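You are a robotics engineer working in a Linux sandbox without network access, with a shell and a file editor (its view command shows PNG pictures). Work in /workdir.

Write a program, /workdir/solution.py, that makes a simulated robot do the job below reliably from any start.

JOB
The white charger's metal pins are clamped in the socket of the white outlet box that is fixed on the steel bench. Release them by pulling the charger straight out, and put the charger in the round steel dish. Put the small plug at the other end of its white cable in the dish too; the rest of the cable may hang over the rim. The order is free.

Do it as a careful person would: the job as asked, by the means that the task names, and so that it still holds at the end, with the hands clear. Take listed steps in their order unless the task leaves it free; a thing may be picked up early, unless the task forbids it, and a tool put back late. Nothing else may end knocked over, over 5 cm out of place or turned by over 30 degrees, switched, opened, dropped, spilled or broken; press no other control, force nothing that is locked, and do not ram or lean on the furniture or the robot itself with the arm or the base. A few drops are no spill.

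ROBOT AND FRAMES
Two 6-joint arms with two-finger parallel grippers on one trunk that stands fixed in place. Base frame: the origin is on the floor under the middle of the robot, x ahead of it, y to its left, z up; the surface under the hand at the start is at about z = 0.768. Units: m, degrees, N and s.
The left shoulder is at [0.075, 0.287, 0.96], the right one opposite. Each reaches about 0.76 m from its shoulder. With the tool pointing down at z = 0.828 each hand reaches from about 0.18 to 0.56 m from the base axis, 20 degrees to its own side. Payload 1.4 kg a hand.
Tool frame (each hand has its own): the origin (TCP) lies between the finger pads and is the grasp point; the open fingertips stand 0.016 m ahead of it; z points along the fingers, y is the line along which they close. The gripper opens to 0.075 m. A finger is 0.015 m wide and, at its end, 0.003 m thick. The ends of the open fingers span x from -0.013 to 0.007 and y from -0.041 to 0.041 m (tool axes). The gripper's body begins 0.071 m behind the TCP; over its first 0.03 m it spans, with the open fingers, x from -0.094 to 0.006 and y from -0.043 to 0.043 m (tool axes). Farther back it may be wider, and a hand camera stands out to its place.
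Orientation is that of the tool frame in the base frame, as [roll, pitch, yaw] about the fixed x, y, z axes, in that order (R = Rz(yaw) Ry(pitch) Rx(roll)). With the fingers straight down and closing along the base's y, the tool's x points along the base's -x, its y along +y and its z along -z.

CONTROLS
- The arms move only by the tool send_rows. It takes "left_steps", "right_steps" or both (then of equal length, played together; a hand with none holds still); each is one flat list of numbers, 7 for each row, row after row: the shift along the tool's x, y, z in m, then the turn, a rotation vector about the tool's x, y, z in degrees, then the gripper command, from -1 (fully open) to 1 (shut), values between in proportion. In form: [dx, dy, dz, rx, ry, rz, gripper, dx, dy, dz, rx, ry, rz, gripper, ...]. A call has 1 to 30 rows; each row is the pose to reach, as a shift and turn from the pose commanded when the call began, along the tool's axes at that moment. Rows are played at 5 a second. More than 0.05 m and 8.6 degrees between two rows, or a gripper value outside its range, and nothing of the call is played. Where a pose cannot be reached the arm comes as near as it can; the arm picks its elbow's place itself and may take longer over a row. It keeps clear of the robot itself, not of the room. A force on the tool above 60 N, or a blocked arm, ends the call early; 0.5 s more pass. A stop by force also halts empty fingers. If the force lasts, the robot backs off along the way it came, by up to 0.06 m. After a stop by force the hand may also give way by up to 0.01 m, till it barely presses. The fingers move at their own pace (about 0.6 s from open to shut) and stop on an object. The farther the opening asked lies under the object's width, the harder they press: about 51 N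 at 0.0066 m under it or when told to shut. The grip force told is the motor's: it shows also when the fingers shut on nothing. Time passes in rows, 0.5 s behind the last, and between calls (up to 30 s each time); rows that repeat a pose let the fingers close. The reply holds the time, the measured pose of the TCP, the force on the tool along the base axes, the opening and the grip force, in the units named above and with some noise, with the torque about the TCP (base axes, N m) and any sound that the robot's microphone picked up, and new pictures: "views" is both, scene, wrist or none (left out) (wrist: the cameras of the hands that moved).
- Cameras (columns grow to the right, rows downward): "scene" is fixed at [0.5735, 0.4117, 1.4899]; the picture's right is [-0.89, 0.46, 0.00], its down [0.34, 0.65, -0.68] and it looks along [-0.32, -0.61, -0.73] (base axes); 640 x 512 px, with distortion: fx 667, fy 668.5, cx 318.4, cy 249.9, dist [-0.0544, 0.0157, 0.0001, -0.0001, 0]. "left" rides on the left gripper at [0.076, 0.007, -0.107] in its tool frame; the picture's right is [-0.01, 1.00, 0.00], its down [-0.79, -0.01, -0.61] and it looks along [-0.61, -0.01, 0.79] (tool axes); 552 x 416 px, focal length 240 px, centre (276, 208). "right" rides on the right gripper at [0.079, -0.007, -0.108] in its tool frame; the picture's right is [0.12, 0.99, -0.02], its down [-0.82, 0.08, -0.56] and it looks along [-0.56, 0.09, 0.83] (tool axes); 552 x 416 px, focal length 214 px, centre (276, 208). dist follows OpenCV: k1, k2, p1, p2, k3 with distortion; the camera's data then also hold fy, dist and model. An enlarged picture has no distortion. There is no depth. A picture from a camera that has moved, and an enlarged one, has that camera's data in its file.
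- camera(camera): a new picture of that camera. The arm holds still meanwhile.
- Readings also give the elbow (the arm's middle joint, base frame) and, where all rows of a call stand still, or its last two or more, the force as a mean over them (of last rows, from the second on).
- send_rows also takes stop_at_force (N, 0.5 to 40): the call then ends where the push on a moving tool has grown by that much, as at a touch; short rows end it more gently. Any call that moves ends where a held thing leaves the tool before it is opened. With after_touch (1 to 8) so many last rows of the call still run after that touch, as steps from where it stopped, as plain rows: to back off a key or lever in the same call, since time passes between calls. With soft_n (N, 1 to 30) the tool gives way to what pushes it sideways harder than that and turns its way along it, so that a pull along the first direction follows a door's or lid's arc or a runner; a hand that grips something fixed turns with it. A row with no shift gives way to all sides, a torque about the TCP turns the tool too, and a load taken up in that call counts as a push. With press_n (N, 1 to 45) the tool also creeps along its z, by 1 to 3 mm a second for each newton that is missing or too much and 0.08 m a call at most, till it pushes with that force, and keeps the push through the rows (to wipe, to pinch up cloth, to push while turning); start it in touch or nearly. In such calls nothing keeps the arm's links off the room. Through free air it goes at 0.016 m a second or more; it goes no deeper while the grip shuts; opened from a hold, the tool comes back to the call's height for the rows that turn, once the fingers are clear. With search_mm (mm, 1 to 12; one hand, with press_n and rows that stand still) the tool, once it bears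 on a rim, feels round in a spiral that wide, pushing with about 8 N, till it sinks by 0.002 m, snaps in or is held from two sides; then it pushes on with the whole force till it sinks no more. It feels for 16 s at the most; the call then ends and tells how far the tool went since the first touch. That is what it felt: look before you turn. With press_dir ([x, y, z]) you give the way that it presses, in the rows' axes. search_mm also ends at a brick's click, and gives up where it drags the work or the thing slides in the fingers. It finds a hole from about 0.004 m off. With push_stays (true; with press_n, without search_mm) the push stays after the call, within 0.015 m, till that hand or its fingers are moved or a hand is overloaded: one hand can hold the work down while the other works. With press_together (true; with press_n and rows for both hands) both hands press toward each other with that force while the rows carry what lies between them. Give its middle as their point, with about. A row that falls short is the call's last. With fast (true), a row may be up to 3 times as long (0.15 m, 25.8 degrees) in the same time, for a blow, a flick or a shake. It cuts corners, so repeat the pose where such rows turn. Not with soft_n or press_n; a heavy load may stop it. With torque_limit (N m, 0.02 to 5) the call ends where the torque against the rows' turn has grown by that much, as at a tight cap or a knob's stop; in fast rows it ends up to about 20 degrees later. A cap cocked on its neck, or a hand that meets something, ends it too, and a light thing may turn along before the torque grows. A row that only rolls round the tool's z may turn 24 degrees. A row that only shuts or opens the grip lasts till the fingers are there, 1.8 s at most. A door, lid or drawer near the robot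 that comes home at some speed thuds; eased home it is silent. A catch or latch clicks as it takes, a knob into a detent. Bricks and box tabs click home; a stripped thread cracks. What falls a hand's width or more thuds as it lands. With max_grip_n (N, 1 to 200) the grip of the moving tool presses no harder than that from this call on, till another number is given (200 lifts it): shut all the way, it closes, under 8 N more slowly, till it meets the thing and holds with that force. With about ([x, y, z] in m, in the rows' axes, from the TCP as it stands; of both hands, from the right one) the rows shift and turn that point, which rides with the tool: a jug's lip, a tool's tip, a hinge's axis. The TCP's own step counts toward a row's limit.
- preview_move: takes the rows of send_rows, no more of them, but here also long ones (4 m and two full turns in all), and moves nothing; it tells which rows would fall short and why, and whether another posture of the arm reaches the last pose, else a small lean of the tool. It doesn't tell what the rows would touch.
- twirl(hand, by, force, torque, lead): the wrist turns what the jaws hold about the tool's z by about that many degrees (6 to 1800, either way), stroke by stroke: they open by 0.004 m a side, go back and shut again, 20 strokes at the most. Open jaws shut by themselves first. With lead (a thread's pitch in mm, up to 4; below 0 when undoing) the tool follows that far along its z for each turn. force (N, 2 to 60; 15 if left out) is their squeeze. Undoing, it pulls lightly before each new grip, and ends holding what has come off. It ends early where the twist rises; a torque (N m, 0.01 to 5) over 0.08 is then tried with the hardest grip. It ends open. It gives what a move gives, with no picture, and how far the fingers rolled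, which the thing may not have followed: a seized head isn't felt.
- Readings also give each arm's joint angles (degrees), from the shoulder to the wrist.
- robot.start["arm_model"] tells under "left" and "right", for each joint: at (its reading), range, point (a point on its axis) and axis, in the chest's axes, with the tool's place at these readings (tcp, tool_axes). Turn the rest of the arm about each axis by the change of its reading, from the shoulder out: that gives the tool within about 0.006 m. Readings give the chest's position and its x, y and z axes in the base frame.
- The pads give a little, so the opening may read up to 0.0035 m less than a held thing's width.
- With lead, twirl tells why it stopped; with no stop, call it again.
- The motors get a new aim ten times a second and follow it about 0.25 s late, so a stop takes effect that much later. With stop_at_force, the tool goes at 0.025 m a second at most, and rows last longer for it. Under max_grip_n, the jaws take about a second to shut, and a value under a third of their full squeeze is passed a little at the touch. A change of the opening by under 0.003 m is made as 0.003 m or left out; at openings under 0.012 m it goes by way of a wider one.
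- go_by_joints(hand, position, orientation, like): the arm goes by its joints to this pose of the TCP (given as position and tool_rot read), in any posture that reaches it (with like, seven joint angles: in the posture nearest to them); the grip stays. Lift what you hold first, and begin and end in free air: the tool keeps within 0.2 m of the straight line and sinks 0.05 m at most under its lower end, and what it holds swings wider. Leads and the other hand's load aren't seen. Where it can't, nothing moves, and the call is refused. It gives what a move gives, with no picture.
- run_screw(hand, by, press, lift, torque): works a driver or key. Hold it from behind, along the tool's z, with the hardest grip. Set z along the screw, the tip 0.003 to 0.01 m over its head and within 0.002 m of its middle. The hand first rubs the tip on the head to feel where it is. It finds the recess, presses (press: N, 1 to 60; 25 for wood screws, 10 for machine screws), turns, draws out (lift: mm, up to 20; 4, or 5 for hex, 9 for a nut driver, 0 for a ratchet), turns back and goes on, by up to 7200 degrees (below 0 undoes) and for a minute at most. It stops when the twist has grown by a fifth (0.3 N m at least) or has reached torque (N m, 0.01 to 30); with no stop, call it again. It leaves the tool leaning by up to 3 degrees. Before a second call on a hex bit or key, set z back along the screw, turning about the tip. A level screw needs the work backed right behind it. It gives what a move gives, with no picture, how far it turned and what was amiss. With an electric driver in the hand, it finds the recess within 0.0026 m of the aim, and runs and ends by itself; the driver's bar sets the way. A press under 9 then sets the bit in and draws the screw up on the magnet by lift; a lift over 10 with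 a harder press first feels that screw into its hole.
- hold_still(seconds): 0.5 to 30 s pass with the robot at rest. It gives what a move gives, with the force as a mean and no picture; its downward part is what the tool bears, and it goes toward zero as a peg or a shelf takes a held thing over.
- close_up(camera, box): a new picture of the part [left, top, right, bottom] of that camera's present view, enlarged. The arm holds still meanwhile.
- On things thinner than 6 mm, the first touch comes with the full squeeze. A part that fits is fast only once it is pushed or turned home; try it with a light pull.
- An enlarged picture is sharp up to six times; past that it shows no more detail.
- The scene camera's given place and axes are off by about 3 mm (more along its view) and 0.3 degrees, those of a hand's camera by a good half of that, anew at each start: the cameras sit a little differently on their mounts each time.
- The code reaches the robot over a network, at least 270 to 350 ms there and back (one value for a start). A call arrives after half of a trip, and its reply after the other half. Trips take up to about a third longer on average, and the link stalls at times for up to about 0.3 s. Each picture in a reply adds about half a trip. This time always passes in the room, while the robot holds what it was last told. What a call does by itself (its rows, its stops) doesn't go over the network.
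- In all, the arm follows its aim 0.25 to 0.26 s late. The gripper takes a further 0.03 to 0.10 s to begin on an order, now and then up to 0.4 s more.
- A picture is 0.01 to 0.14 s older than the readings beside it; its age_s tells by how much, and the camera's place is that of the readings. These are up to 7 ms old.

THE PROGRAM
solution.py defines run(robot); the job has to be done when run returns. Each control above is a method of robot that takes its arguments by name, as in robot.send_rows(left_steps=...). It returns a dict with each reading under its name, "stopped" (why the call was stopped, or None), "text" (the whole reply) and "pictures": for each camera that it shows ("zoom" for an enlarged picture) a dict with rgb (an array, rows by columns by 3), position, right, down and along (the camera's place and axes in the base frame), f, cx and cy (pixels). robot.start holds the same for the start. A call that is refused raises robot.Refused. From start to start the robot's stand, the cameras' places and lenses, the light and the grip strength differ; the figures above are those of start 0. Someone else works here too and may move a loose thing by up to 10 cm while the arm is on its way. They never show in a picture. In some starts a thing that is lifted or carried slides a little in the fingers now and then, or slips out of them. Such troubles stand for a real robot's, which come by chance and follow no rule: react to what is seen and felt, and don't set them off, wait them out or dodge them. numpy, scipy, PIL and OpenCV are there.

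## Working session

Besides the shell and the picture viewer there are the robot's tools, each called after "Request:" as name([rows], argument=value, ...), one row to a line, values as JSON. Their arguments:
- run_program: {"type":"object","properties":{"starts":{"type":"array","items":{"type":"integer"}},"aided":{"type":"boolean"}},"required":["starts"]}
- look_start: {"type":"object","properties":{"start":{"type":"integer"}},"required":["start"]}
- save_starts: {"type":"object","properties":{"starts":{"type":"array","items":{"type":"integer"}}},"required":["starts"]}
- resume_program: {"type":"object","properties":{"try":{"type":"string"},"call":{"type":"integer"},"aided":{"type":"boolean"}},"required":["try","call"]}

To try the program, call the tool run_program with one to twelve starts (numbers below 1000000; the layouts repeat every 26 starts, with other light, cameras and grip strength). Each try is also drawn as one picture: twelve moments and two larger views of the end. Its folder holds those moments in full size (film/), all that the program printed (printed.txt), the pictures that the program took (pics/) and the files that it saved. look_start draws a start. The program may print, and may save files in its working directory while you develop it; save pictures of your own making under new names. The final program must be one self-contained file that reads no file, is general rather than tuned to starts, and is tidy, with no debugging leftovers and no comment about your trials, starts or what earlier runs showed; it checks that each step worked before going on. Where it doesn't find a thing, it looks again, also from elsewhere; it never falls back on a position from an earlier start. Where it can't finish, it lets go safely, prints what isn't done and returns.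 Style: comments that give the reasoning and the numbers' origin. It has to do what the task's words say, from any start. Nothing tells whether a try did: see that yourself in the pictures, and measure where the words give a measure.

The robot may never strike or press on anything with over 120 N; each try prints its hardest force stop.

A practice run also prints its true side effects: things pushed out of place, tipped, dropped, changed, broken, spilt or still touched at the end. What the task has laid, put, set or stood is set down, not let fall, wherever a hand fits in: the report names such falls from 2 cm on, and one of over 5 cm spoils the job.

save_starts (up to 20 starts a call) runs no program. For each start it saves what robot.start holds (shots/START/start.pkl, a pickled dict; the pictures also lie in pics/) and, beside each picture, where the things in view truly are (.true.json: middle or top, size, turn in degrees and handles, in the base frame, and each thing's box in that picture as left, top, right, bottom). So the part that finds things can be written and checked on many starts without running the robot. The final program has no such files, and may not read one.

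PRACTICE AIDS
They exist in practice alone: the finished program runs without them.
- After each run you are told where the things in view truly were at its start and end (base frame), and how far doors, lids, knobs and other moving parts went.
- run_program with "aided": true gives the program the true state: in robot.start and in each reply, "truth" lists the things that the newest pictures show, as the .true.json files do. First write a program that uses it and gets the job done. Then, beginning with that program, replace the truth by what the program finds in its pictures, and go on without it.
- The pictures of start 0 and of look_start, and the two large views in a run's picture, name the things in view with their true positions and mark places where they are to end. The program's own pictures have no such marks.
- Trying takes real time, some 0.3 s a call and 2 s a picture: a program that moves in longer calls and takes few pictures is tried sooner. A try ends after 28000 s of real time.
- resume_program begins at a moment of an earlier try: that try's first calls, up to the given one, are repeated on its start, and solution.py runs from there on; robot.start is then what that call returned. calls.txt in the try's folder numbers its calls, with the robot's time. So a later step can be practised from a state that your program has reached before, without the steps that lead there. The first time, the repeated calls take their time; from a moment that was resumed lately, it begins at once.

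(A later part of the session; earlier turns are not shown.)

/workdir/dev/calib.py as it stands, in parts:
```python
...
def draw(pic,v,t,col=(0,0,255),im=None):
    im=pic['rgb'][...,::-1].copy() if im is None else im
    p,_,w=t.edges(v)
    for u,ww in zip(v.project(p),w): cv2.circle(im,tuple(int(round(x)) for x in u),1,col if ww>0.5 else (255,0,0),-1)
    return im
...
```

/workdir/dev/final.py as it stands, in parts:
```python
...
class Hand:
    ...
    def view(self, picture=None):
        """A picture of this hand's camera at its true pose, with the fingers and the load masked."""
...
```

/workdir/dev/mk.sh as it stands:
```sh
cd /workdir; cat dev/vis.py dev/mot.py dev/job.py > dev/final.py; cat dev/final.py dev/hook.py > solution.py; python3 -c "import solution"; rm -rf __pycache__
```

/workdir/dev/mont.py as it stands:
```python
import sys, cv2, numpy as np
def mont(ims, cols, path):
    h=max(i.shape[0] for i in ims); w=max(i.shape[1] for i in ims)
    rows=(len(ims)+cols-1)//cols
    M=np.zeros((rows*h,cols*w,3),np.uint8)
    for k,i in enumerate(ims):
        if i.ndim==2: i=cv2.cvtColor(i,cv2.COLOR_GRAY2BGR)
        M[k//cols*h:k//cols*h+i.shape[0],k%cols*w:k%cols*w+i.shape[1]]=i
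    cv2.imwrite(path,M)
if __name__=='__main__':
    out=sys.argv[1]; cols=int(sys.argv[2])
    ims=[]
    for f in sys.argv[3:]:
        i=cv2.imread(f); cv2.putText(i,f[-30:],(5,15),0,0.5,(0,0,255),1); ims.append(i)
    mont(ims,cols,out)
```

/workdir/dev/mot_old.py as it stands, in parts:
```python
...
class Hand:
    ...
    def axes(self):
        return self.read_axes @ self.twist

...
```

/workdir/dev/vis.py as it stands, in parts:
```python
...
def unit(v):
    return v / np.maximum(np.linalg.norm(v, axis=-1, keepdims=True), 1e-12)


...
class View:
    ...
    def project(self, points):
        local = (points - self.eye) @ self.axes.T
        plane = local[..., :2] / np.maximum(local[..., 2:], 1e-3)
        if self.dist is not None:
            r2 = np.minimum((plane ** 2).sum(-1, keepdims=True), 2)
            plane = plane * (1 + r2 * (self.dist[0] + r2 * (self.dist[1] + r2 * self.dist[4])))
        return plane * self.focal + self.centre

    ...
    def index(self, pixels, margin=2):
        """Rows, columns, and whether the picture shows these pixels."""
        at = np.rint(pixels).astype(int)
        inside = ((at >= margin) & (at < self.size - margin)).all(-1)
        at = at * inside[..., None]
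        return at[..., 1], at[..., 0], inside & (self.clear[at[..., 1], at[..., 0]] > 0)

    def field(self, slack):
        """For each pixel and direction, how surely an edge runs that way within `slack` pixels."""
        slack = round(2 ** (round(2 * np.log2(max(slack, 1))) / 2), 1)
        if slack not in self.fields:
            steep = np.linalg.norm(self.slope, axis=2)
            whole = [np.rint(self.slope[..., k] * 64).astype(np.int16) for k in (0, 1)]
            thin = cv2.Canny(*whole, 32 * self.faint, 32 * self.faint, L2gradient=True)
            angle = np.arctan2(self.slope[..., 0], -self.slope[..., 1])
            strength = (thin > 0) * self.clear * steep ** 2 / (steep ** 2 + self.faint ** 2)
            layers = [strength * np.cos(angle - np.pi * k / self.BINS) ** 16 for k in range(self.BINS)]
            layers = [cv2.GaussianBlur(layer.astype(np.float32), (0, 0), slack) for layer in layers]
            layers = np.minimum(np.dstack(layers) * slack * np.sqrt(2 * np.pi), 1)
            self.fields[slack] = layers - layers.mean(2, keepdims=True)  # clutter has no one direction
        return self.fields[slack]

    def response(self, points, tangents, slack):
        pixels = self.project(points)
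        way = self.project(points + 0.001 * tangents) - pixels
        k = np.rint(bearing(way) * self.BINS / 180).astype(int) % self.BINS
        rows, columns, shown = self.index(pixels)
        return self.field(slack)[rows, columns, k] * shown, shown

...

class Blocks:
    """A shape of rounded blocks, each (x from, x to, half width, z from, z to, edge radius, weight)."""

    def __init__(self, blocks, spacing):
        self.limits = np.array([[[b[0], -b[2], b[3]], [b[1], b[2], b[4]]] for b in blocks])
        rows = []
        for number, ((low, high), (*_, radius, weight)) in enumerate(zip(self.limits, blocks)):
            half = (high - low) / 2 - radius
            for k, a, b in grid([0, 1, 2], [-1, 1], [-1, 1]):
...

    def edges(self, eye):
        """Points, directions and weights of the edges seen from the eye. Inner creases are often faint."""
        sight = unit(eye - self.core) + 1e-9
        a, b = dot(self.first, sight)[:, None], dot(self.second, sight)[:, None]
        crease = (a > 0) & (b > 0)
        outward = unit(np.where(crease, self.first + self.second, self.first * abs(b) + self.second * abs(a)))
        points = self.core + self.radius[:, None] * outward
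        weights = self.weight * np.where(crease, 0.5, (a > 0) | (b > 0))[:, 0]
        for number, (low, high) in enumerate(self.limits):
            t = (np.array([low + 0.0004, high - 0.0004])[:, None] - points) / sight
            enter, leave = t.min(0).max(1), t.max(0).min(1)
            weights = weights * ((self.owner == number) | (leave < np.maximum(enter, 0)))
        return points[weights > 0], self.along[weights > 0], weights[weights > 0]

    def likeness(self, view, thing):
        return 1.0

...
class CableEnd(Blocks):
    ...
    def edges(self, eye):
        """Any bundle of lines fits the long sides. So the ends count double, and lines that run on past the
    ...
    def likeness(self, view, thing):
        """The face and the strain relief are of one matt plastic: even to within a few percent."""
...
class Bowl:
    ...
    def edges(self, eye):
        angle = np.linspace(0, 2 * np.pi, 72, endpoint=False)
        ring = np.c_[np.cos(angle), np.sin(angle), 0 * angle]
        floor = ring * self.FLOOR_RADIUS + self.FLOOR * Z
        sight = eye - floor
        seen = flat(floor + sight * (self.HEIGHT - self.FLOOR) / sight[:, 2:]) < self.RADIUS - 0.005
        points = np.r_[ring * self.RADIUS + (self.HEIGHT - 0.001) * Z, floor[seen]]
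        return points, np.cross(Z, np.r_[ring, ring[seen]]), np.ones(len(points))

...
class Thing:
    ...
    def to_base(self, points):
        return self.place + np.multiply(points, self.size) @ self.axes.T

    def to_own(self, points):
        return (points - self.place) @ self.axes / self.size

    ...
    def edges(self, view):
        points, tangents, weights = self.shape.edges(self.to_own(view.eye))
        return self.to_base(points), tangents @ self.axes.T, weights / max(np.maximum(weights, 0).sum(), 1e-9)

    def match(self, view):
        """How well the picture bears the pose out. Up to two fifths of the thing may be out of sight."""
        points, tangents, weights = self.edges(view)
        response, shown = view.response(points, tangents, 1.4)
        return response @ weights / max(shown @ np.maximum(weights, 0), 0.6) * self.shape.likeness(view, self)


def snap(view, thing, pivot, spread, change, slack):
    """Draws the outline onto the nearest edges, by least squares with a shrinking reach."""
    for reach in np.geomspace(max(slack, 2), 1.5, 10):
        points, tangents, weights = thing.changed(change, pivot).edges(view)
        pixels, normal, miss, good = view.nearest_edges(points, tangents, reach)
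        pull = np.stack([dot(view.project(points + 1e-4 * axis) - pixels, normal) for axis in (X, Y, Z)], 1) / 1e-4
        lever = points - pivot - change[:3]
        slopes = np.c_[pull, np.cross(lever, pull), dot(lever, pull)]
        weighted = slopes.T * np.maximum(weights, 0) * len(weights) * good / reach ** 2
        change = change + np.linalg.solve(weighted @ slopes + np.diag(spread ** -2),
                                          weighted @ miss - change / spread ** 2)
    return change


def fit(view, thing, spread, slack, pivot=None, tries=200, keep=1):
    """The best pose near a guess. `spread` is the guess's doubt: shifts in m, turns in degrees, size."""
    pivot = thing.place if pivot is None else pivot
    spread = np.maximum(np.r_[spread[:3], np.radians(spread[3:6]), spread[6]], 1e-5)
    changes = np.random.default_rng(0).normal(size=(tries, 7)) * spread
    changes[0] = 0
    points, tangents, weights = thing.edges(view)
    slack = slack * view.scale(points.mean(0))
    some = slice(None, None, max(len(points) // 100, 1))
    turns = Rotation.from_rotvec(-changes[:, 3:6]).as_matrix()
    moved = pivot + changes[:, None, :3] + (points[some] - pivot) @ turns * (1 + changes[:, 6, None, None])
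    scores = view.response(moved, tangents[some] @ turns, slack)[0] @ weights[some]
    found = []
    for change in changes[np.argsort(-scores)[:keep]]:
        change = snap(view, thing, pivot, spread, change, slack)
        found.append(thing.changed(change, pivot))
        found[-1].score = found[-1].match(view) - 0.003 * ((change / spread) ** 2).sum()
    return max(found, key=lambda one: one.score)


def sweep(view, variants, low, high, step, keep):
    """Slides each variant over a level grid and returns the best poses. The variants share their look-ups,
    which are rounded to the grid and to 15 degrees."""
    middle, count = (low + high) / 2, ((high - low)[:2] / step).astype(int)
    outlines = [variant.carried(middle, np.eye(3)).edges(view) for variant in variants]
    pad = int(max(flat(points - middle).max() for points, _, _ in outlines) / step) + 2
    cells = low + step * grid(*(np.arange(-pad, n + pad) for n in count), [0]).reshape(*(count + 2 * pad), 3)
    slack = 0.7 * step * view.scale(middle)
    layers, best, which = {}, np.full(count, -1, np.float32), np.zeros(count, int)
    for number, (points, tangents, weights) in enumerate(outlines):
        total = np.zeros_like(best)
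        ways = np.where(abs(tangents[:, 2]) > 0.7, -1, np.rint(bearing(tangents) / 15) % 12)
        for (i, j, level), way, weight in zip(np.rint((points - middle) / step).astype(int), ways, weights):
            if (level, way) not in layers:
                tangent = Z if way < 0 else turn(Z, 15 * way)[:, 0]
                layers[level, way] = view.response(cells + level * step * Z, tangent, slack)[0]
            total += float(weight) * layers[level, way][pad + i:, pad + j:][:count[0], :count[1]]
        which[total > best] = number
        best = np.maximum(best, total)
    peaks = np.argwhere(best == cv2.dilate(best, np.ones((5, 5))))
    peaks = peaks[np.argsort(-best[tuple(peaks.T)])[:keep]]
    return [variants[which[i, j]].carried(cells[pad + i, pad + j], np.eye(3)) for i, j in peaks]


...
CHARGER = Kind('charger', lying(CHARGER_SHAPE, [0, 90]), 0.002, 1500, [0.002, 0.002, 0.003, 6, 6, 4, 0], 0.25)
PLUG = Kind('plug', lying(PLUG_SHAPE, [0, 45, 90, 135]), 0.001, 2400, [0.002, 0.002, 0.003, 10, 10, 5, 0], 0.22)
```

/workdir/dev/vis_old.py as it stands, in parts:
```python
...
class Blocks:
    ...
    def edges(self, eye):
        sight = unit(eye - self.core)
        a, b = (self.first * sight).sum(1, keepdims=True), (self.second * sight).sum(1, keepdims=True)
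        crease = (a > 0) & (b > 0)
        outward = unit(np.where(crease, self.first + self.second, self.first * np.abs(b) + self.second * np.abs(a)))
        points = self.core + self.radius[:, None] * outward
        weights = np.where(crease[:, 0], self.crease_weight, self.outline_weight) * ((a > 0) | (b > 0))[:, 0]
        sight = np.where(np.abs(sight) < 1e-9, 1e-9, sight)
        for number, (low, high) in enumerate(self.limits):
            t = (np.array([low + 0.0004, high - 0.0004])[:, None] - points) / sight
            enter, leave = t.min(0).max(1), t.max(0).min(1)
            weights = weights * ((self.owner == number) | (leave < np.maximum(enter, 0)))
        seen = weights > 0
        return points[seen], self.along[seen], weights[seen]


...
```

```bash
cd /workdir && cat dev/job.py
```

```text
# ------------------------------------------------------------------------------------------- the job

BENCH = 0.768  # as told, to within a centimetre; the outlet box then gives the real height
TIPS = np.array([-0.002, 0, 0.015])  # midway between the fingertips, in the tool frame
SAFE = 0.14  # TCP over the bench at which the whole hand passes over the outlet box
STIFFNESS = np.array([80, 80, 80, 10, 10, 10])  # N m a radian: each joint's torque over its lag
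CARRY_LEAN = 15


def shortfall(value, wanted, scale):
    """A cost that sets in where a value falls below what is wanted, and is 1 when `scale` below it."""
    return (np.maximum(wanted - value, 0) / scale) ** 2


class Job:
    def __init__(self, robot):
        self.robot = robot
        self.hands = [Hand(robot, 'left'), Hand(robot, 'right')]
        self.scene = View(robot.start['pictures']['scene'])
        self.bench = BENCH
        self.outlet = self.dish = None
        self.last_seen = {}
        self.plugged = True
        self.left = [PLUG, CHARGER]  # not yet seen to lie in the dish

    # ---- looking

    def close_up(self, point, detail, hand=None):
        """A picture round a point with `detail` pixels to the metre, by the scene camera or a hand's."""
        plain = hand.view() if hand else self.scene
        half = plain.size / 2 / np.clip(detail / plain.scale(point), 1, 6)
        middle = np.clip(plain.project(point), half, plain.size - half)
        box = np.r_[middle - half, middle + half].astype(int).tolist()
        picture = self.robot.close_up(camera=hand.name if hand else 'scene', box=box)['pictures']['zoom']
        return hand.view(picture) if hand else View(picture)

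    def in_dish(self, place):
        return self.dish is not None and flat(place - self.dish.place) < Bowl.RADIUS * self.dish.size - 0.008

    def ground(self, place):
        """The point of the bench, or of the dish's floor, under a place."""
        return np.r_[place[:2], self.bench + Bowl.FLOOR * self.in_dish(place)]

    def search(self, kind, hint, radius, hand=None):
        """Looks outward from the hint, picture by picture, for a thing at the hint's height."""
        spots = hint + grid(*[np.arange(-radius, radius + 0.001, 0.02)] * 2, [0])
        spots = spots[np.argsort(flat(spots - hint))]
        plain = hand.view() if hand else self.scene
        in_reach = np.min([flat(spots - h.arm.base) for h in self.hands], axis=0) < 0.72
        spots = spots[(flat(spots - hint) < radius + 0.01) & in_reach & (spots[:, 0] > 0.18)
                      & plain.index(plain.project(spots))[2]]
        best = None
        while len(spots) and not (best and best.score > 1.4 * kind.least):
            view = self.close_up(spots[0] + 10 * kind.step * Z, kind.detail, hand)
            if self.outlet:
                for low, high in self.outlet.shape.limits:
                    view.hide(self.outlet.to_base(lattice(low, high)))
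            pixels = view.project(spots + 10 * kind.step * Z)
            covered = (abs(pixels - pixels[0]) < view.size / 2 - 30 * kind.step * kind.detail).all(1)
            covered &= flat(spots - spots[0]) < 0.2
            low, high = spots[covered].min(0) - 0.015 * (X + Y), spots[covered].max(0) + 0.015 * (X + Y)
            for guess in sweep(view, kind.variants(), low, high, kind.step, keep=10):
                found = fit(view, guess, kind.spread, 0.7 * kind.step)
                if found.score > (best.score if best else kind.least):
                    best = found
            spots = spots[~covered]
        if best and kind in (PLUG, CHARGER):  # slide it along the line of sight onto what it lies on
            sight = best.place - plain.eye
            best.place = best.place + sight * (self.ground(best.place)[2] - best.place[2]) / sight[2]
        return best

    def park(self, wide=True):
        """Both hands high and out to the sides, or drawn in, to leave the scene camera a free view."""
        for hand in self.hands:
            side = np.sign(hand.arm.base[1])
            swing = side * (35 if wide else -20)
            place = np.r_[hand.arm.base[:2], 1.0] + turn(Z, swing) @ [0.22, 0, 0]
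            if np.linalg.norm(hand.pose()[0] - place) > 0.03:
                hand.rise(self.bench + 0.2)
                hand.go(place, upright(swing), 0.04)

    def hover(self, hand, point, heading=None):
        """Points the fingers at a spot from 0.15 m off, which puts it in the free half of the hand's picture."""
        outward = bearing(point - hand.arm.base)
        axes = upright(outward + (0 if heading is None else np.clip(wrap(heading - outward), -100, 100)))
        place, axes = hand.eased(point + 0.15 * Z, axes, point)
        hand.rise(self.bench + SAFE)
        hand.go(np.r_[place[:2], max(place[2], self.bench + SAFE)], axes, 0.04)

    def nearest_hand(self, place):
        return min(self.hands, key=lambda hand: flat(place - hand.arm.base))

    def find(self, kind, hint):
        """Searches the whole bench: by the scene camera, again with the arms elsewhere, then by each hand's."""
        for wide in (True, False):
            self.park(wide)
            found = self.search(kind, hint, 0.6)
            if found:
                self.park()
                return found
        for hand in self.hands:
            self.park()
            self.hover(hand, hand.arm.base * [1, 1, 0] + [0, 0, hint[2] + 0.05] + 0.35 * turn(Z, bearing(hint - hand.arm.base))[:, 0])
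            found = self.search(kind, hint, 0.3, hand)
            if found:
                self.park()
                return found
        raise Trouble(f'the {kind.name} is nowhere to be seen')

    def look_again(self, kind, thing, hand):
        """Where a loose thing is by now. Someone may have moved it by up to 0.1 m."""
        found = (self.search(kind, thing.place, 0.02, hand) or self.search(kind, thing.place, 0.12)
                 or self.search(kind, thing.place, 0.12, hand))
        if not found:
            raise Trouble(f'lost sight of the {kind.name}')
        return found

    def sight_outlet(self, hand):
        """Corrects the hand's idea of its own pose by a look at the outlet box, which is fixed."""
        middle = np.array([-0.01, 0, 0.06])
        view = self.close_up(self.outlet.to_base(middle), OUTLET.detail, hand)
        spread = np.array([0.008] * 3 + [3.5] * 3 + [0]) * (0.4 if hand.calibrated else 1)
        seen = fit(view, self.outlet, spread, 0.002, hand.pose()[0], tries=30000, keep=30)
        seen = fit(view, seen, [0.002] * 3 + [2] * 3 + [0], 0.001, seen.to_base(middle), tries=4000, keep=6)
        if seen.score > OUTLET.least:
            hand.learn(seen, self.outlet, middle)
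        return seen

    def calibrate(self, hand):
        for swing in (0, 50, -50):
            if not hand.calibrated:
                point = self.outlet.to_base([0, 0, 0.06])
                self.hover(hand, point, bearing(point - hand.arm.base) + swing)
                self.sight_outlet(hand)

    # ---- planning

    def clearance(self, hand, opening, places, frames, others=()):
        """The least room that hand and load leave to the box, the dish's wall and other things, for each pose."""
        points = np.concatenate(hand.body(opening))
        points = places[:, None] + points @ frames.transpose(0, 2, 1)
        return np.min([thing.distance(points).min(1) for thing in (self.outlet, self.dish, *others)], axis=0)

    def choose(self, hand, opening, places, frames, costs, others=()):
        """The cheapest of some poses, with want of reach and of room added to their costs."""
        costs = costs + shortfall(hand.spare(places, frames), 0.022, 0.004)
        good = np.argsort(costs)[:1000]
        room = self.clearance(hand, opening, places[good], frames[good], others)
        costs = costs[good] + shortfall(room, 0.016, 0.004)
        return costs.min(), places[good[costs.argmin()]], frames[good[costs.argmin()]]

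    def resting(self, hand, frames, point, target):
        """TCP places that put a point of the tool over the target, and the fingertips or the load level with it."""
        lowest = (frames[:, 2] @ np.concatenate(hand.body(hand.width if hand.load else 0.012)).T).min(1)
        return np.c_[(target - frames @ point)[:, :2], target[..., 2] - lowest]

    def plan_grasp(self, hand, thing):
        """Across the body, either way round. Far out, the hand has to lean, roll or grip a little askew."""
        flip, askew, lean, roll = grid([0, 180], range(-20, 21, 10), range(-15, 41, 5), range(-24, 25, 3)).T
        frames = upright(bearing(thing.axes[:, 0]) + flip + askew, lean, roll)
        places = self.resting(hand, frames, TIPS - thing.shape.height / 2 * Z, thing.place)
        over_dish = self.dish.place + 0.03 * Z
        there = hand.eased(over_dish, upright(bearing(over_dish - hand.arm.base)), over_dish)[1]
        lean_there = np.degrees(np.arccos(-there[2, 2]))  # gripped with this lean, it will arrive level
        costs = (askew / 9) ** 2 + (roll / 7) ** 2 + ((lean - lean_there) / 20) ** 2 + shortfall(-lean_there, -40, 3)
        others = [t for kind, t in self.last_seen.items() if kind is CHARGER and t.shape is not thing.shape]
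        return self.choose(hand, thing.shape.width + 0.022, places, frames, costs, others)

    def plan_set_down(self, hand, kind, trail):
        """In the dish, level, with the cable leading out toward `trail`, where the rest of it lies.

        The stiff cable lifts an end that lies near the rim which it crosses, so the plug goes beyond the
        middle. Both go somewhat to one side, to leave room for the other.
        """
        heading, lean, roll, side = grid(range(0, 360, 10), range(-15, 46, 5), range(-20, 21, 5), [-1, 1]).T
        frames = upright(heading, lean, roll)
        lying = frames @ hand.load.axes
        cable = unit(lying[:, :, 0] * [1, 1, 0])
        beyond, aside = (0.02, 0.02) if kind is PLUG else (0.004, 0.013)
        targets = self.ground(self.dish.place) - beyond * cable + aside * side[:, None] * np.cross(Z, cable)
        tilt = np.degrees(np.arccos(np.minimum(lying[:, 2, 2], 1)))
        costs = (tilt / (14 if kind is PLUG else 7)) ** 2 + (wrap(bearing(cable) - bearing(trail - self.dish.place)) / 45) ** 2
        other = self.last_seen.get(CHARGER if kind is PLUG else PLUG)
        if other:
            costs -= 30 * (flat(targets - other.place) - flat(self.dish.place - other.place))
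        places = self.resting(hand, frames, hand.load.place, targets)
        return self.choose(hand, hand.load.shape.width + 0.012, places, frames, costs, [other] if kind is PLUG else [])

    # ---- handling

    def shut_on(self, hand, thing):
        before = hand.joints
        held = thing.within(*hand.pose())
        hand.grip(0)
        if abs(hand.width - thing.shape.width + 0.001) > 0.004:
            raise Trouble(f'the fingers shut to {hand.width:.4f} m, not on the {thing.shape.width:.4f} m wide body')
        # The fingers have centred and squared it, or, where it is fixed, it has done so with them.
        across = held.axes[:, 1] * np.sign(held.axes[1, 1])
        hand.load = replace(held, place=held.place * [1, 0, 1], axes=cv2.Rodrigues(np.cross(across, Y))[0] @ held.axes)
        hand.play([hand.aim + hand.joints - before])

    def pick_up(self, kind):
        """Takes a loose plug or charger off the bench, with the fingertips resting beside it."""
        thing = self.last_seen[kind]
        hand = min(self.hands, key=lambda h: self.plan_grasp(h, thing)[0])
        self.calibrate(hand)
        hand.opening = FULL_OPENING
        for height in (None, 0.045, 0.02):
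            for _ in range(3):
                cost, place, axes = self.plan_grasp(hand, thing)
                if cost > 40:
                    raise Trouble(f'no hand can get at the {kind.name}')
                if height is None:
                    self.hover(hand, thing.place, bearing(-axes[:, 0]))
                    before, thing = thing, self.look_again(kind, thing, hand)
                    self.last_seen[kind] = thing
                    if flat(thing.place - before.place) < 0.025:
                        break
                else:
                    break
            if height == 0.045:
                above = np.r_[place[:2], self.bench + SAFE - 0.02]
                hand.opening = thing.shape.width + 0.022
                hand.go(*hand.eased(above, axes, above))
                hand.go(place + height * Z, axes, 0.02)
                thing = self.look_again(kind, thing, hand)
            if height == 0.02:
                hand.go(place + height * Z, axes, 0.01, within=0.003)
        hand.touch_down(place[2])
        self.shut_on(hand, replace(thing, place=thing.place + (hand.pose()[0][2] - place[2]) * Z))
        return hand

    def unplug(self):
        """Grips the charger by its sides, the fingers' wings turned away from the box, and pulls it out."""
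        charger = self.last_seen[CHARGER]
        out = self.outlet.axes[:, 0]
        place = self.outlet.to_base([0.03, 0, 0.058])  # the fingertips end 3 mm above the charger's underside
        leans = np.arange(0, 17, 2)
        plans = []
        for hand in self.hands:
            far = shortfall(-flat(self.dish.place - hand.arm.base), -0.45, 0.1)
            plans.append(self.choose(hand, 0.06, np.tile(place, (len(leans), 1)), upright(bearing(out), leans),
                                     ((leans - 4) / 8) ** 2 + far))
        hand, (_, _, axes) = min(zip(self.hands, plans), key=lambda pair: pair[1][0])
        hand.opening = FULL_OPENING
        self.calibrate(hand)
        self.hover(hand, place, bearing(out))
        hand.opening = 0.06
        for ahead, above in ((0.02, 0.07), (0.01, 0.035)):
            near = place + ahead * out + above * Z
            hand.go(*hand.eased(near, axes, near), 0.02, within=0.004)
            self.sight_outlet(hand)
        hand.go(place + 0.004 * out, axes, 0.01)
        hand.go(place, axes, within=0.0015)
        self.shut_on(hand, charger)
        self.pull(hand, out)
        self.plugged = False
        self.outlet.shape = EMPTY_OUTLET
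        clear = place + 0.06 * out + 0.01 * Z
        hand.go(*hand.eased(clear, axes, clear), 0.015)
        return hand

    def pull(self, hand, out):
        """Tugs along the pins, each time a little harder.

        Just aiming the soft arm farther out would bend its wrist and cock the pins in their slots. So each
        joint's aim leads by just the torque that a pure force along the pins asks of it. Such a lead is long,
        and the hand would fly all of it when the pins let go; so it is taken back at once after each peak,
        down to a lead of 0.04 m, which keeps the 0.017 m pins from springing back at the socket.
        """
        start, rest = hand.pose()[0], hand.aim
        centre = hand.load.to_base(hand.load.shape.height / 2 * Z)
        levers = np.degrees(out @ hand.arm.jacobian(hand.joints + hand.bias[:6], centre)[:3])
        lead = np.degrees(levers / STIFFNESS)  # degrees a newton
        gentle = 0.04 / (levers ** 2 / STIFFNESS).sum()
        hand.play([rest + lead * force for force in np.linspace(0, gentle, 5)])
        for peak in np.arange(gentle + 3, 45, 3):
            if (hand.pose()[0] - start) @ out > 0.022:
                return
            forces = [*np.arange(gentle, peak - 1, 3), *np.arange(peak, gentle, -12), gentle, gentle]
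            hand.play([rest + lead * force for force in forces], fast=True)
            print('tug', round(peak), hand.reply.get('heard'), end=' ')
        raise Trouble('the charger does not come out')

    def carry(self, hand, place, axes):
        """Takes the load over a place, as low as the dish's rim, or the box if that is in the way, allows."""
        start, turned = hand.pose()
        shares = np.linspace(0, 1, 20)[:, None]
        frames = np.array([hand.pose(q)[1] for q in hand.aim + shares * (hand.joints_for(place, axes) - hand.aim)])
        for height in (Bowl.HEIGHT * self.dish.size + 0.018, 0.12):
            places = self.resting(hand, frames, 0 * Z, (start + shares * (place - start)) * [1, 1, 0] + (self.bench + height) * Z)
            if self.clearance(hand, hand.width, places, frames).min() > 0.012:
                break
        hand.rise(places[:, 2].max(), 0.012)
        above = np.r_[place[:2], places[:, 2].max()]
        hand.go(*hand.eased(above, axes, above), 0.015)

    def set_down(self, hand, place, axes):
        hand.go(place + 0.02 * Z, axes, 0.01, within=0.005)
        if hand.width < hand.load.shape.width / 4:
            raise Trouble('the fingers are empty')
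        hand.touch_down(place[2])
        self.release(hand)

    def release(self, hand):
        kind = CHARGER if hand.load.shape in CHARGER.shapes else PLUG
        self.last_seen[kind] = hand.load.carried(*hand.pose())
        hand.load = None
        hand.grip(hand.width + 0.013)
        hand.rise(self.bench + SAFE, 0.012)

    def deliver(self, hand, kind):
        trail = self.last_seen[kind].to_base([0.15, 0, 0])
        for _ in range(4):
            cost, place, axes = self.plan_set_down(hand, kind, trail)
            print('set', kind.name, round(cost, 1))
            if cost > 20:  # out of this hand's reach: it goes on the bench, for the other one
                return self.put_aside(hand)
            self.carry(hand, place, axes)
            before, self.dish = self.dish, self.look_again(DISH, self.dish, hand)
            if flat(self.dish.place - before.place) < 0.015:
                return self.set_down(hand, place + (self.dish.place - before.place) * [1, 1, 0], axes)
        raise Trouble('the dish does not stay put')

    def put_aside(self, hand):
        place, axes = hand.pose()
        self.set_down(hand, self.resting(hand, axes[None], 0 * Z, self.ground(place))[0], axes)

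    def let_go(self):
        for hand in self.hands:
            if hand.load and hand.width > 0.002 and not (self.plugged and hand.load.shape in CHARGER.shapes):
                self.put_aside(hand)
            elif hand.load:
                self.release(hand)
            elif hand.opening == 0:
                hand.grip(hand.width + 0.02)

    def check(self):
        """Looks into the dish from above, and lists what is not seen there."""
        hand = self.nearest_hand(self.dish.place)
        if any(h is not hand and flat(h.pose()[0] - h.arm.base) > 0.25 for h in self.hands):
            self.park()
        hand.opening = FULL_OPENING
        self.left = []
        for kind in (PLUG, CHARGER):
            found = None
            if kind in self.last_seen and self.in_dish(self.last_seen[kind].place):
                self.hover(hand, self.ground(self.dish.place))
                found = self.search(kind, self.ground(self.dish.place), 0.06, hand)
            if found and self.in_dish(found.place):
                self.last_seen[kind] = found
            else:
                self.left.append(kind)

    def move(self, kind):
        self.dish = self.find(DISH, (self.dish or self.outlet).place * [1, 1, 0] + self.bench * Z)
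        if kind is CHARGER and self.plugged:
            hand = self.unplug()
        else:
            hint = self.last_seen[kind].place if kind in self.last_seen else (self.outlet.to_base(0.2 * X) + self.dish.place) / 2
            self.last_seen[kind] = self.find(kind, self.ground(hint))
            if self.in_dish(self.last_seen[kind].place):
                return self.left.remove(kind)
            hand = self.pick_up(kind)
        self.deliver(hand, kind)
        self.check()

    def do(self):
        self.outlet = self.find(OUTLET, np.array([0.4, 0.05, BENCH]))
        for _ in range(2):
            view = self.close_up(self.outlet.to_base(0.05 * Z), 2 * OUTLET.detail) if _ == 0 else view
            self.outlet = fit(view, self.outlet, OUTLET.spread, 0.001)
        self.bench = self.outlet.place[2]
        self.last_seen[CHARGER] = Thing(CHARGER.shapes[0], self.outlet.to_base(SEAT), self.outlet.axes)
        for _ in range(8):
            if not self.left:
                break
            try:
                self.move(self.left[0])
            except (Trouble, self.robot.Refused) as trouble:
                print(f'With the {self.left[0].name}: {trouble}.')
                self.let_go()
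        self.park()


def run(robot):
    job = Job(robot)
    job.do()
    print('left:', [kind.name for kind in job.left])
```

```bash
cd /workdir && cat dev/mkset.py dev/cands.py dev/feat.py dev/show.py; ls dev/set | wc -l; ls dev/set | head -100 | tr '\n' ' '; ls runs; du -sh runs dev/set dev/cand; df -h /workdir | tail -1
```

```text
import pickle,glob,os,sys,numpy as np
os.makedirs('dev/set',exist_ok=True)
for d in sorted(glob.glob('runs/*/looks.pkl')):
    run=d.split('/')[1]; out=f'dev/set/{run}.pkl'
    if os.path.exists(out): continue
    L=pickle.load(open(f'runs/{run}/log.pkl','rb')); S=[]; seen=[]
    for n,kind,eye,axes,clear,low,high,T in pickle.load(open(d,'rb')):
        if not T: continue
        p=dict(L[n][2]['pictures']['zoom']); p.update(position=eye,right=axes[0],down=axes[1],along=axes[2])
        key=np.r_[eye,(low+high)/2/3,T.get('charging plug',{'centre':[0,0,0]})['centre'],T.get('white charger',{'centre':[0,0,0]})['centre'],len(kind)+(kind=='dish')]
        if any(np.abs(key-k).max()<0.012 for k in seen): continue
        seen.append(key)
        S.append(dict(run=run,n=n,kind=kind,pic=p,clear=clear,low=low,high=high,cam=L[n][1]['camera'],T={k:T[k] for k in ('charging plug','white charger','steel parts dish') if k in T}))
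    pickle.dump(S,open(out,'wb')); print(run,len(S))
import sys,time,glob,os,pickle; sys.path.insert(0,'dev')
from vis import *
def load(s):
    v=View(s['pic']); v.clear=np.unpackbits(s['clear'])[:v.clear.size].reshape(v.clear.shape); return v
def label(s,v,f):
    n,off=('charging plug',-0.005) if s['kind']=='plug' else ('white charger',0.003)
    t=s['T'].get(n)
    if not t: return False
    B=turn(Z,t['yaw']-90); P=np.array(t['centre'])+off*B[:,0]
    return np.linalg.norm(np.cross(unit(f.place-v.eye),P-f.place))<0.022 and f.axes[:,0]@B[:,0]>0.85
def present(s,v):
    t=s['T'].get('charging plug' if s['kind']=='plug' else 'white charger')
    return bool(t) and (np.array(t['centre'])[:2]>s['low'][:2]+0.003).all() and (np.array(t['centre'])[:2]<s['high'][:2]-0.003).all()
if __name__=='__main__':
    os.makedirs('dev/cand',exist_ok=True)
    for path in sorted(glob.glob('dev/set/*.pkl'))[int(sys.argv[1])::2]:
        out=path.replace('set/','cand/')
        if os.path.exists(out): continue
        R=[]; k=0
        for s in pickle.load(open(path,'rb')):
            if s['kind']!='plug': continue
            v=load(s)
            if not present(s,v) and s['cam']=='scene':
                k+=1
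                if k>22: continue
            c=sweep(v,PLUG.variants,s['low'],s['high'],PLUG.step,12)
            f=[fit(v,x,PLUG.spread,0.7*PLUG.step,tries=1) for x in c]
            R.append((s,[(x.place,x.axes) for x in f]))
        pickle.dump(R,open(out,'wb'))
import sys,time,glob,os,pickle; sys.path.insert(0,'dev')
from cands import *
from mont import mont
np.set_printoptions(precision=2,suppress=True,linewidth=200)
def crop(s,v,b,txt):
    u=v.project(b.to_base([0.007,0,0])); m=3000/v.scale(b.place); M=np.array([[m,0,90-m*u[0]],[0,m,90-m*u[1]]]); im=cv2.warpAffine(s['pic']['rgb'][...,::-1].copy(),M,(180,180))
    p,t,w=b.edges(v)
    for q in v.project(p[w>0])[::3]: im[tuple(np.clip((M@np.r_[q,1]).round().astype(int)[::-1],0,179))]=(0,0,255)
    cv2.putText(im,txt,(2,12),0,0.4,(255,0,0),1); return im
if __name__=='__main__':
    pos=[];neg=[]
    for path in sorted(glob.glob('dev/cand/*.pkl')):
        for s,c in pickle.load(open(path,'rb')):
            v=load(s); F=[Thing(PLUG_SHAPE,*x) for x in c]
            for f in F: f.score=f.match(v)
            F.sort(key=lambda f:-f.score); tag=f"{s['run'][9:]}:{s['n']}"
            P=[f for f in F if label(s,v,f)]; N=[f for f in F if not label(s,v,f) and not (P and np.linalg.norm(f.place-P[0].place)<0.02)]
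            if P: pos.append((P[0].score,crop(s,v,P[0],f'{P[0].score:.2f} {tag}')))
            elif present(s,v): print('missed',tag,s['cam'],end='; ')
            if N: neg.append((N[0].score,crop(s,v,N[0],f'{N[0].score:.2f} {tag}')))
    pos.sort(key=lambda x:x[0]); neg.sort(key=lambda x:-x[0])
    print('\n',np.array([p[0] for p in pos])); print(np.array([p[0] for p in neg[:40]]))
    mont([p[1] for p in pos[:20]+neg[:30]],10,'dev/m0.png')
import sys; sys.path.insert(0,'dev')
import pickle,cv2,glob,numpy as np
from mont import mont
ims=[]; cache={}
for a in sys.argv[2:]:
    run,n=a.split(':'); run=glob.glob('runs/'+run.replace('s','_start'))[0]
    if run not in cache: cache={run:pickle.load(open(run+'/log.pkl','rb'))}
    for k in n.split(','):
        im=list(cache[run][int(k)][2]['pictures'].values())[0]['rgb'][...,::-1].copy(); im=cv2.resize(im,(520,416),interpolation=cv2.INTER_AREA) if im.shape[0]>416 else im
        cv2.putText(im,run[5:]+':'+k,(5,15),0,0.5,(0,0,255),1); ims.append(im)
mont(ims,int(sys.argv[1]),'dev/m0.png')
11
009_start25.pkl 010_start25.pkl 011_start25.pkl 012_start10.pkl 012_start11.pkl 012_start13.pkl 012_start14.pkl 012_start15.pkl 012_start22.pkl 012_start29.pkl 012_start6.pkl 003_start25
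004_start13
004_start14
004_start25
005_start13
005_start14
005_start15
005_start25
005_start29
005_start6
006_start25
007_start25
008_start25
009_start25
010_start25
011_start25
012_start10
012_start11
012_start13
012_start14
012_start15
012_start22
012_start29
012_start6
1.3G	runs
367M	dev/set
157M	dev/cand
/dev/vda        252G  3.4G   78G   5% /
```

View /workdir/dev/m0.png

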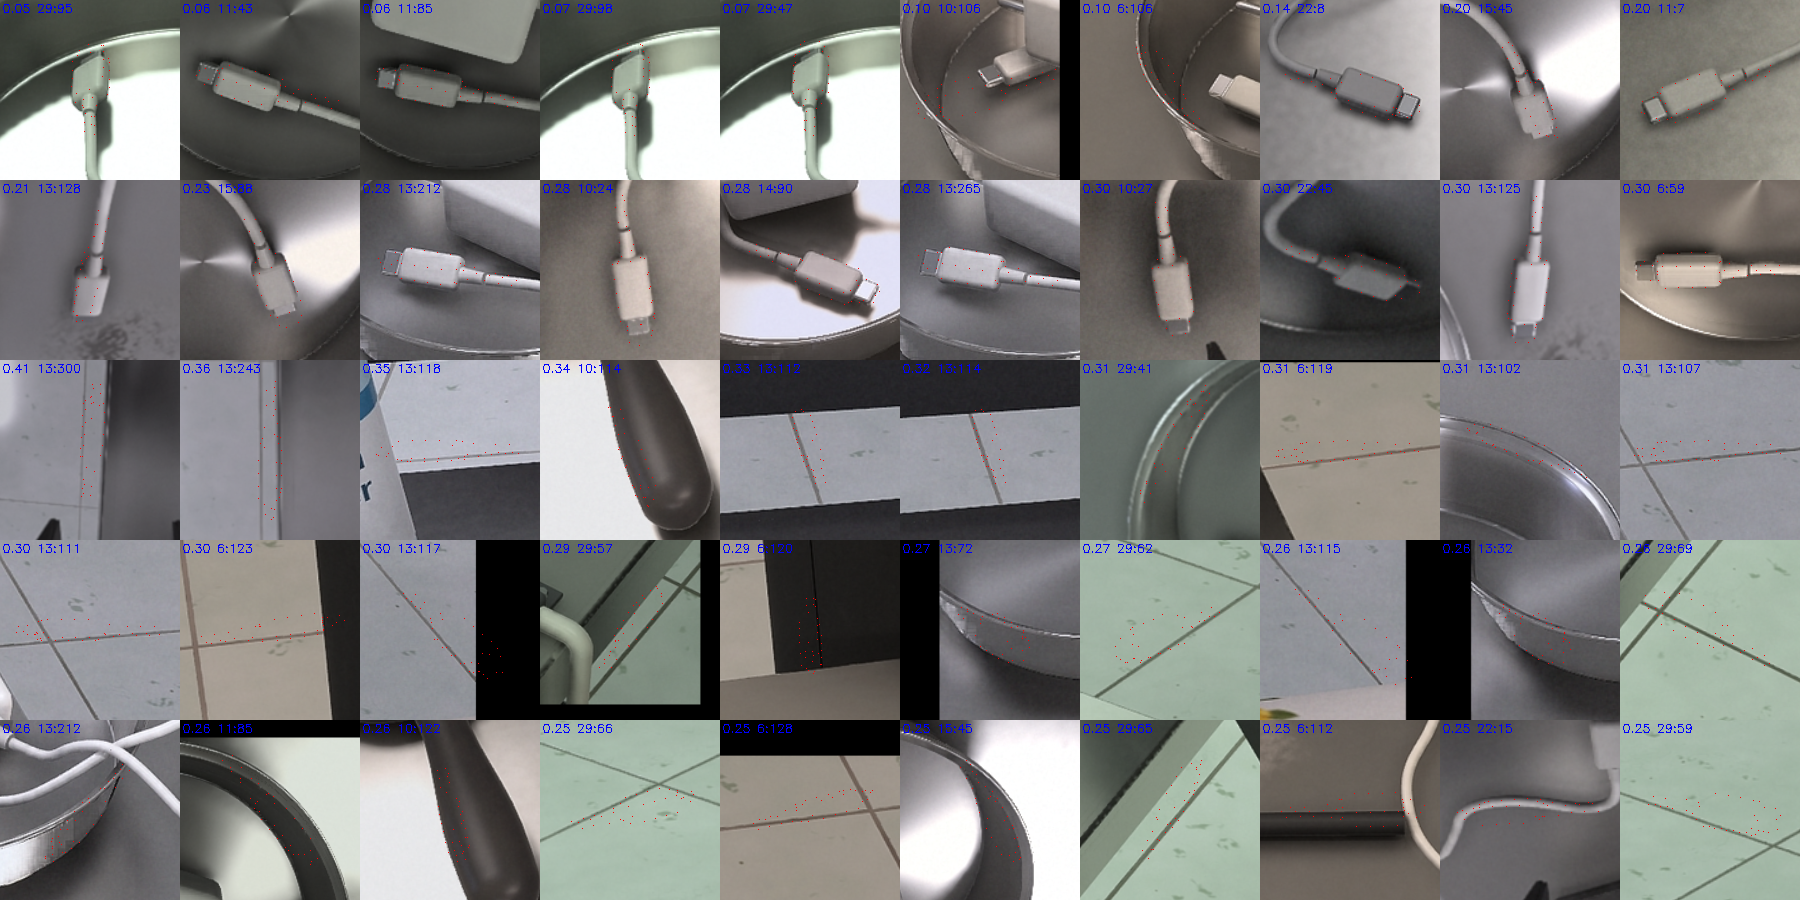

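```bash
cd /workdir && cp dev/vis.py dev/vis_b.py && python3 - <<'E'
s=open('dev/vis.py').read()
a=s.index("    def edges(self, eye):\n        \"\"\"Any bundle")
b=s.index("    def likeness(self, view, thing):\n        \"\"\"The face")
s=s[:a]+'''    def edges(self, eye):
        """Any bundle of lines fits the long sides. So the outline has six parts that must all show:
        the body's two ends, its two sides, and the two sides of the cable."""
        points, tangents, weights, _ = super().edges(eye)
        left, tail = points @ np.cross(X, eye) > 0, points[:, 0] > self.half[0]
        return points, tangents, weights, np.where(tangents[:, 0] > 0, 2 + left + 2 * tail, points[:, 0] > 0)

'''+s[b:]
s=s.replace("return points[weights > 0], self.along[weights > 0], weights[weights > 0]","seen = weights > 0\n        return points[seen], self.along[seen], weights[seen], np.zeros(seen.sum(), int)")
s=s.replace("np.cross(Z, np.r_[ring, ring[seen]]), np.ones(len(points))","np.cross(Z, np.r_[ring, ring[seen]]), np.ones(len(points)), np.zeros(len(points), int)")
s=s.replace('''        points, tangents, weights = self.shape.edges(self.to_own(view.eye))
        return self.to_base(points), tangents @ self.axes.T, weights / max(np.maximum(weights, 0).sum(), 1e-9)
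''','''        """Points and directions of the outline, and their weights, one column for each of its parts."""
        points, tangents, weights, parts = self.shape.edges(self.to_own(view.eye))
        weights = weights[:, None] * np.eye(parts.max() + 1)[parts]
        return self.to_base(points), tangents @ self.axes.T, weights / (weights.sum(0) + 1e-9)
''')
s=s.replace("return response @ weights / max(shown @ np.maximum(weights, 0), 0.6) * self.shape.likeness(view, self)","return pooled(response @ weights / np.maximum(shown @ weights, 0.6)) * self.shape.likeness(view, self)")
s=s.replace("slopes.T * np.maximum(weights, 0) * len(weights)","slopes.T * weights.mean(1) * len(weights)")
s=s.replace('''    some = slice(None, None, max(len(points) // 100, 1))
''','''    every = max(len(points) // 100, 1)
''').replace("points[some]","points[::every]").replace("scores = view.response(moved, tangents[some] @ turns, slack)[0] @ weights[some]","scores = pooled(view.response(moved, tangents[::every] @ turns, slack)[0] @ weights[::every] * every)")
s=s.replace('''        total = np.zeros_like(best)
''','''        parts = np.zeros((weights.shape[1], *count), np.float32)
''').replace('''            total += float(weight) * layers[level, way][pad + i:, pad + j:][:count[0], :count[1]]
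''','''            parts[weight.argmax()] += float(weight.max()) * layers[level, way][pad + i:, pad + j:][:count[0], :count[1]]
        total = pooled(parts, 0)
''')
s=s.replace('''class Blocks:''','''def pooled(parts, axis=-1):
    """The geometric mean of the scores of an outline's parts, so that a missing one tells."""
    return (np.maximum(parts, 0) + 0.05).prod(axis) ** (1 / parts.shape[axis]) - 0.05


class Blocks:''')
s=s.replace("0.001, 2400, [0.002, 0.002, 0.003, 10, 10, 5, 0], 0.22)","0.001, 2400, [0.001, 0.001, 0, 10, 10, 4, 0.04], 0.22)")
open('dev/vis.py','w').write(s)
c=open('dev/cands.py').read()
c=c.replace(",tries=1)",")").replace("k>22","k>14")
open('dev/cands.py','w').write(c)
f=open('dev/feat.py').read()
f=f.replace("v.project(p[w>0])[::3]","v.project(p)")
open('dev/feat.py','w').write(f)
E
export OMP_NUM_THREADS=1; rm -rf dev/cand; time (python3 dev/cands.py 0 & python3 dev/cands.py 1; wait); python3 dev/feat.py
```

```text
missed 25:13 right; missed 10:56 left; missed 10:96 left; missed 10:103 scene; missed 10:104 scene; missed 10:169 scene; missed 13:205 left; missed 14:84 right; missed 22:90 right; missed 22:96 scene; missed 29:41 right; missed 6:99 left; 
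 [0.06 0.07 0.08 0.09 0.21 0.22 0.23 0.23 0.24 0.26 0.27 0.28 0.29 0.29 0.3  0.3  0.31 0.31 0.31 0.32 0.32 0.32 0.32 0.32 0.33 0.34 0.35 0.35 0.35 0.35 0.36 0.36 0.36 0.37 0.37 0.37 0.38 0.39 0.4
 0.4  0.41 0.41 0.41 0.41 0.42 0.42 0.44 0.45 0.45 0.45 0.46 0.47 0.47 0.47 0.49 0.51 0.51 0.53]
[0.6  0.41 0.38 0.37 0.34 0.3  0.29 0.28 0.27 0.27 0.27 0.26 0.26 0.25 0.25 0.25 0.25 0.24 0.24 0.23 0.23 0.23 0.23 0.22 0.22 0.22 0.22 0.22 0.22 0.22 0.22 0.22 0.21 0.21 0.2  0.2  0.2  0.2  0.2
 0.2 ]
real	3m15.754s
user	5m0.373s
sys	0m4.531s
```

View /workdir/dev/m0.png

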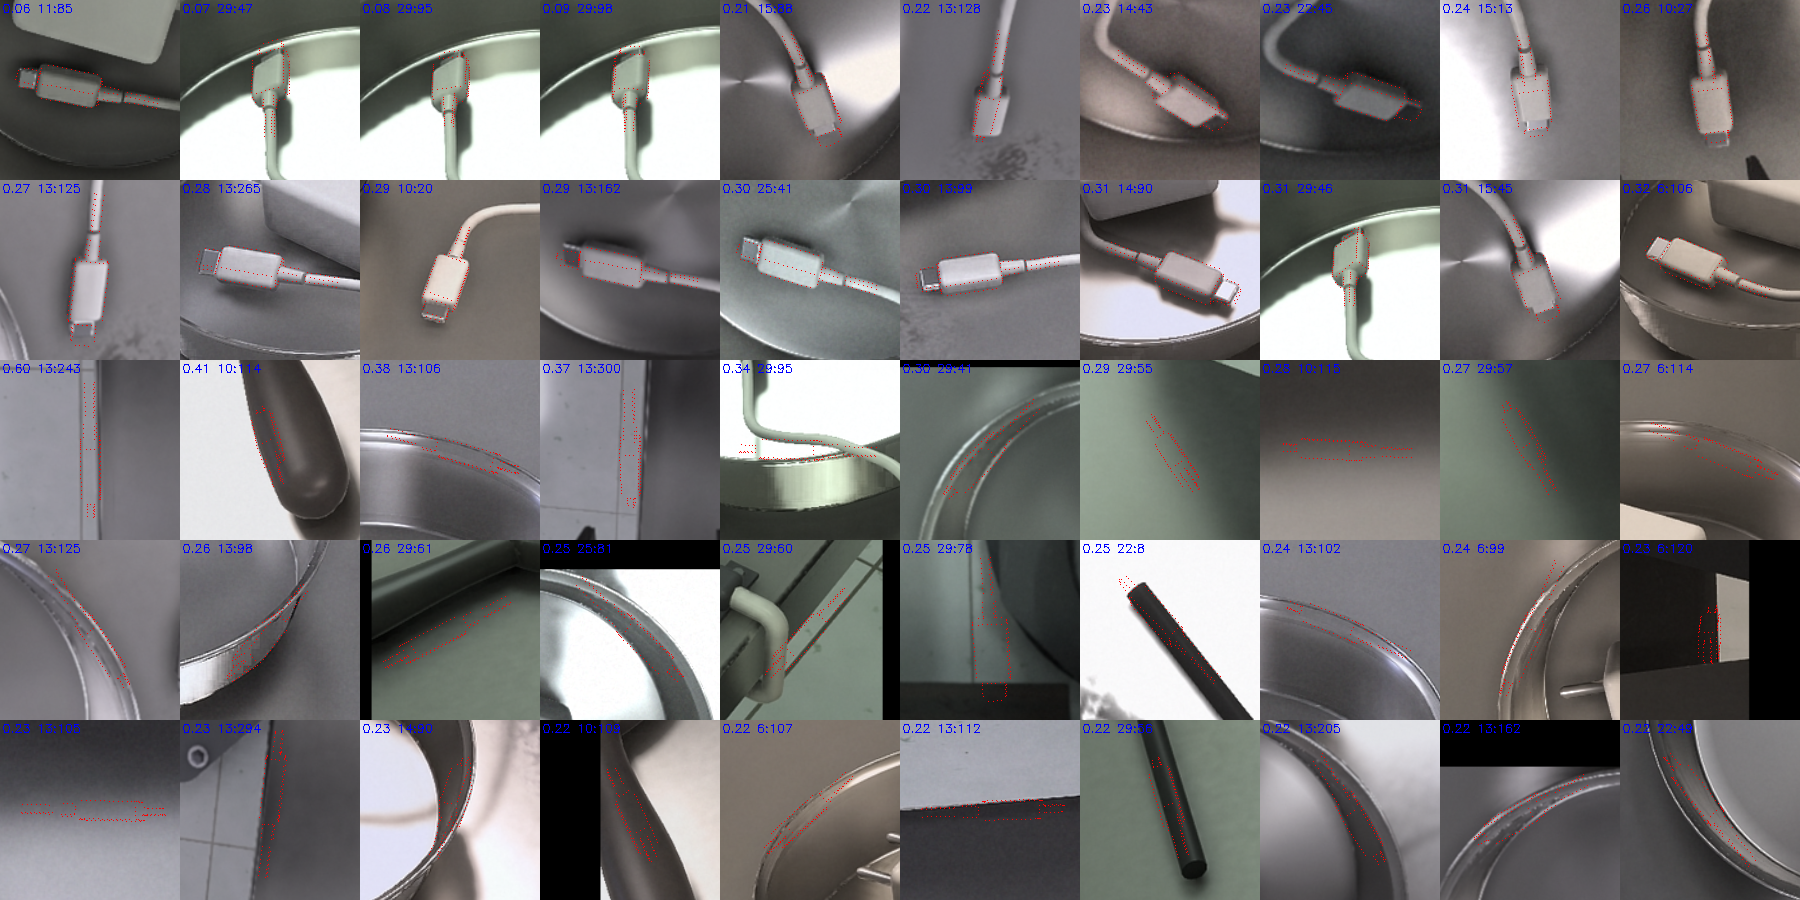

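```bash
cd /workdir && python3 - <<'E'
s=open('dev/vis.py').read()
s=s.replace('''        left, tail = points @ np.cross(X, eye) > 0, points[:, 0] > self.half[0]
        return points, tangents, weights, np.where(tangents[:, 0] > 0, 2 + left + 2 * tail, points[:, 0] > 0)
''','''        across = unit(np.array([0, -eye[2], eye[1]]))
        side, left, tail = tangents[:, 0] > 0, points @ across > 0, points[:, 0] > self.half[0]
        weights = weights * np.where(side, 1, (tangents @ across) ** 4)
        return points, tangents, weights, np.where(side, 2 + left + 2 * tail, points[:, 0] > 0)
''')
s=s.replace('''            steep = np.linalg.norm(self.slope, axis=2)
''','''            steep = cv2.morphologyEx(np.linalg.norm(self.slope, axis=2), cv2.MORPH_TOPHAT, np.ones((11, 11)))
''')
open('dev/vis.py','w').write(s)
c=open('dev/cands.py').read()
c=c.replace("k>14","k>10")
open('dev/cands.py','w').write(c)
E
export OMP_NUM_THREADS=1; rm -rf dev/cand; time (python3 dev/cands.py 0 & python3 dev/cands.py 1; wait); python3 dev/feat.py
```

```text
missed 10:96 left; missed 10:103 scene; missed 10:104 scene; missed 10:169 scene; missed 13:205 left; missed 14:84 right; missed 22:90 right; missed 29:47 scene; 
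 [0.05 0.05 0.07 0.08 0.12 0.13 0.17 0.17 0.18 0.19 0.19 0.21 0.24 0.24 0.27 0.28 0.3  0.3  0.3  0.3  0.32 0.32 0.32 0.33 0.34 0.34 0.35 0.35 0.35 0.36 0.36 0.37 0.38 0.38 0.39 0.39 0.4  0.4  0.4
 0.4  0.41 0.41 0.42 0.42 0.42 0.42 0.43 0.44 0.44 0.45 0.46 0.46 0.46 0.47 0.47 0.47 0.48 0.49 0.49 0.54 0.56 0.57]
[0.32 0.24 0.23 0.2  0.19 0.18 0.18 0.18 0.18 0.17 0.17 0.16 0.15 0.15 0.15 0.15 0.14 0.13 0.13 0.13 0.13 0.13 0.13 0.12 0.12 0.12 0.12 0.12 0.12 0.12 0.12 0.12 0.12 0.11 0.11 0.11 0.11 0.11 0.11
 0.11]
real	2m51.926s
user	4m23.743s
sys	0m3.765s
```

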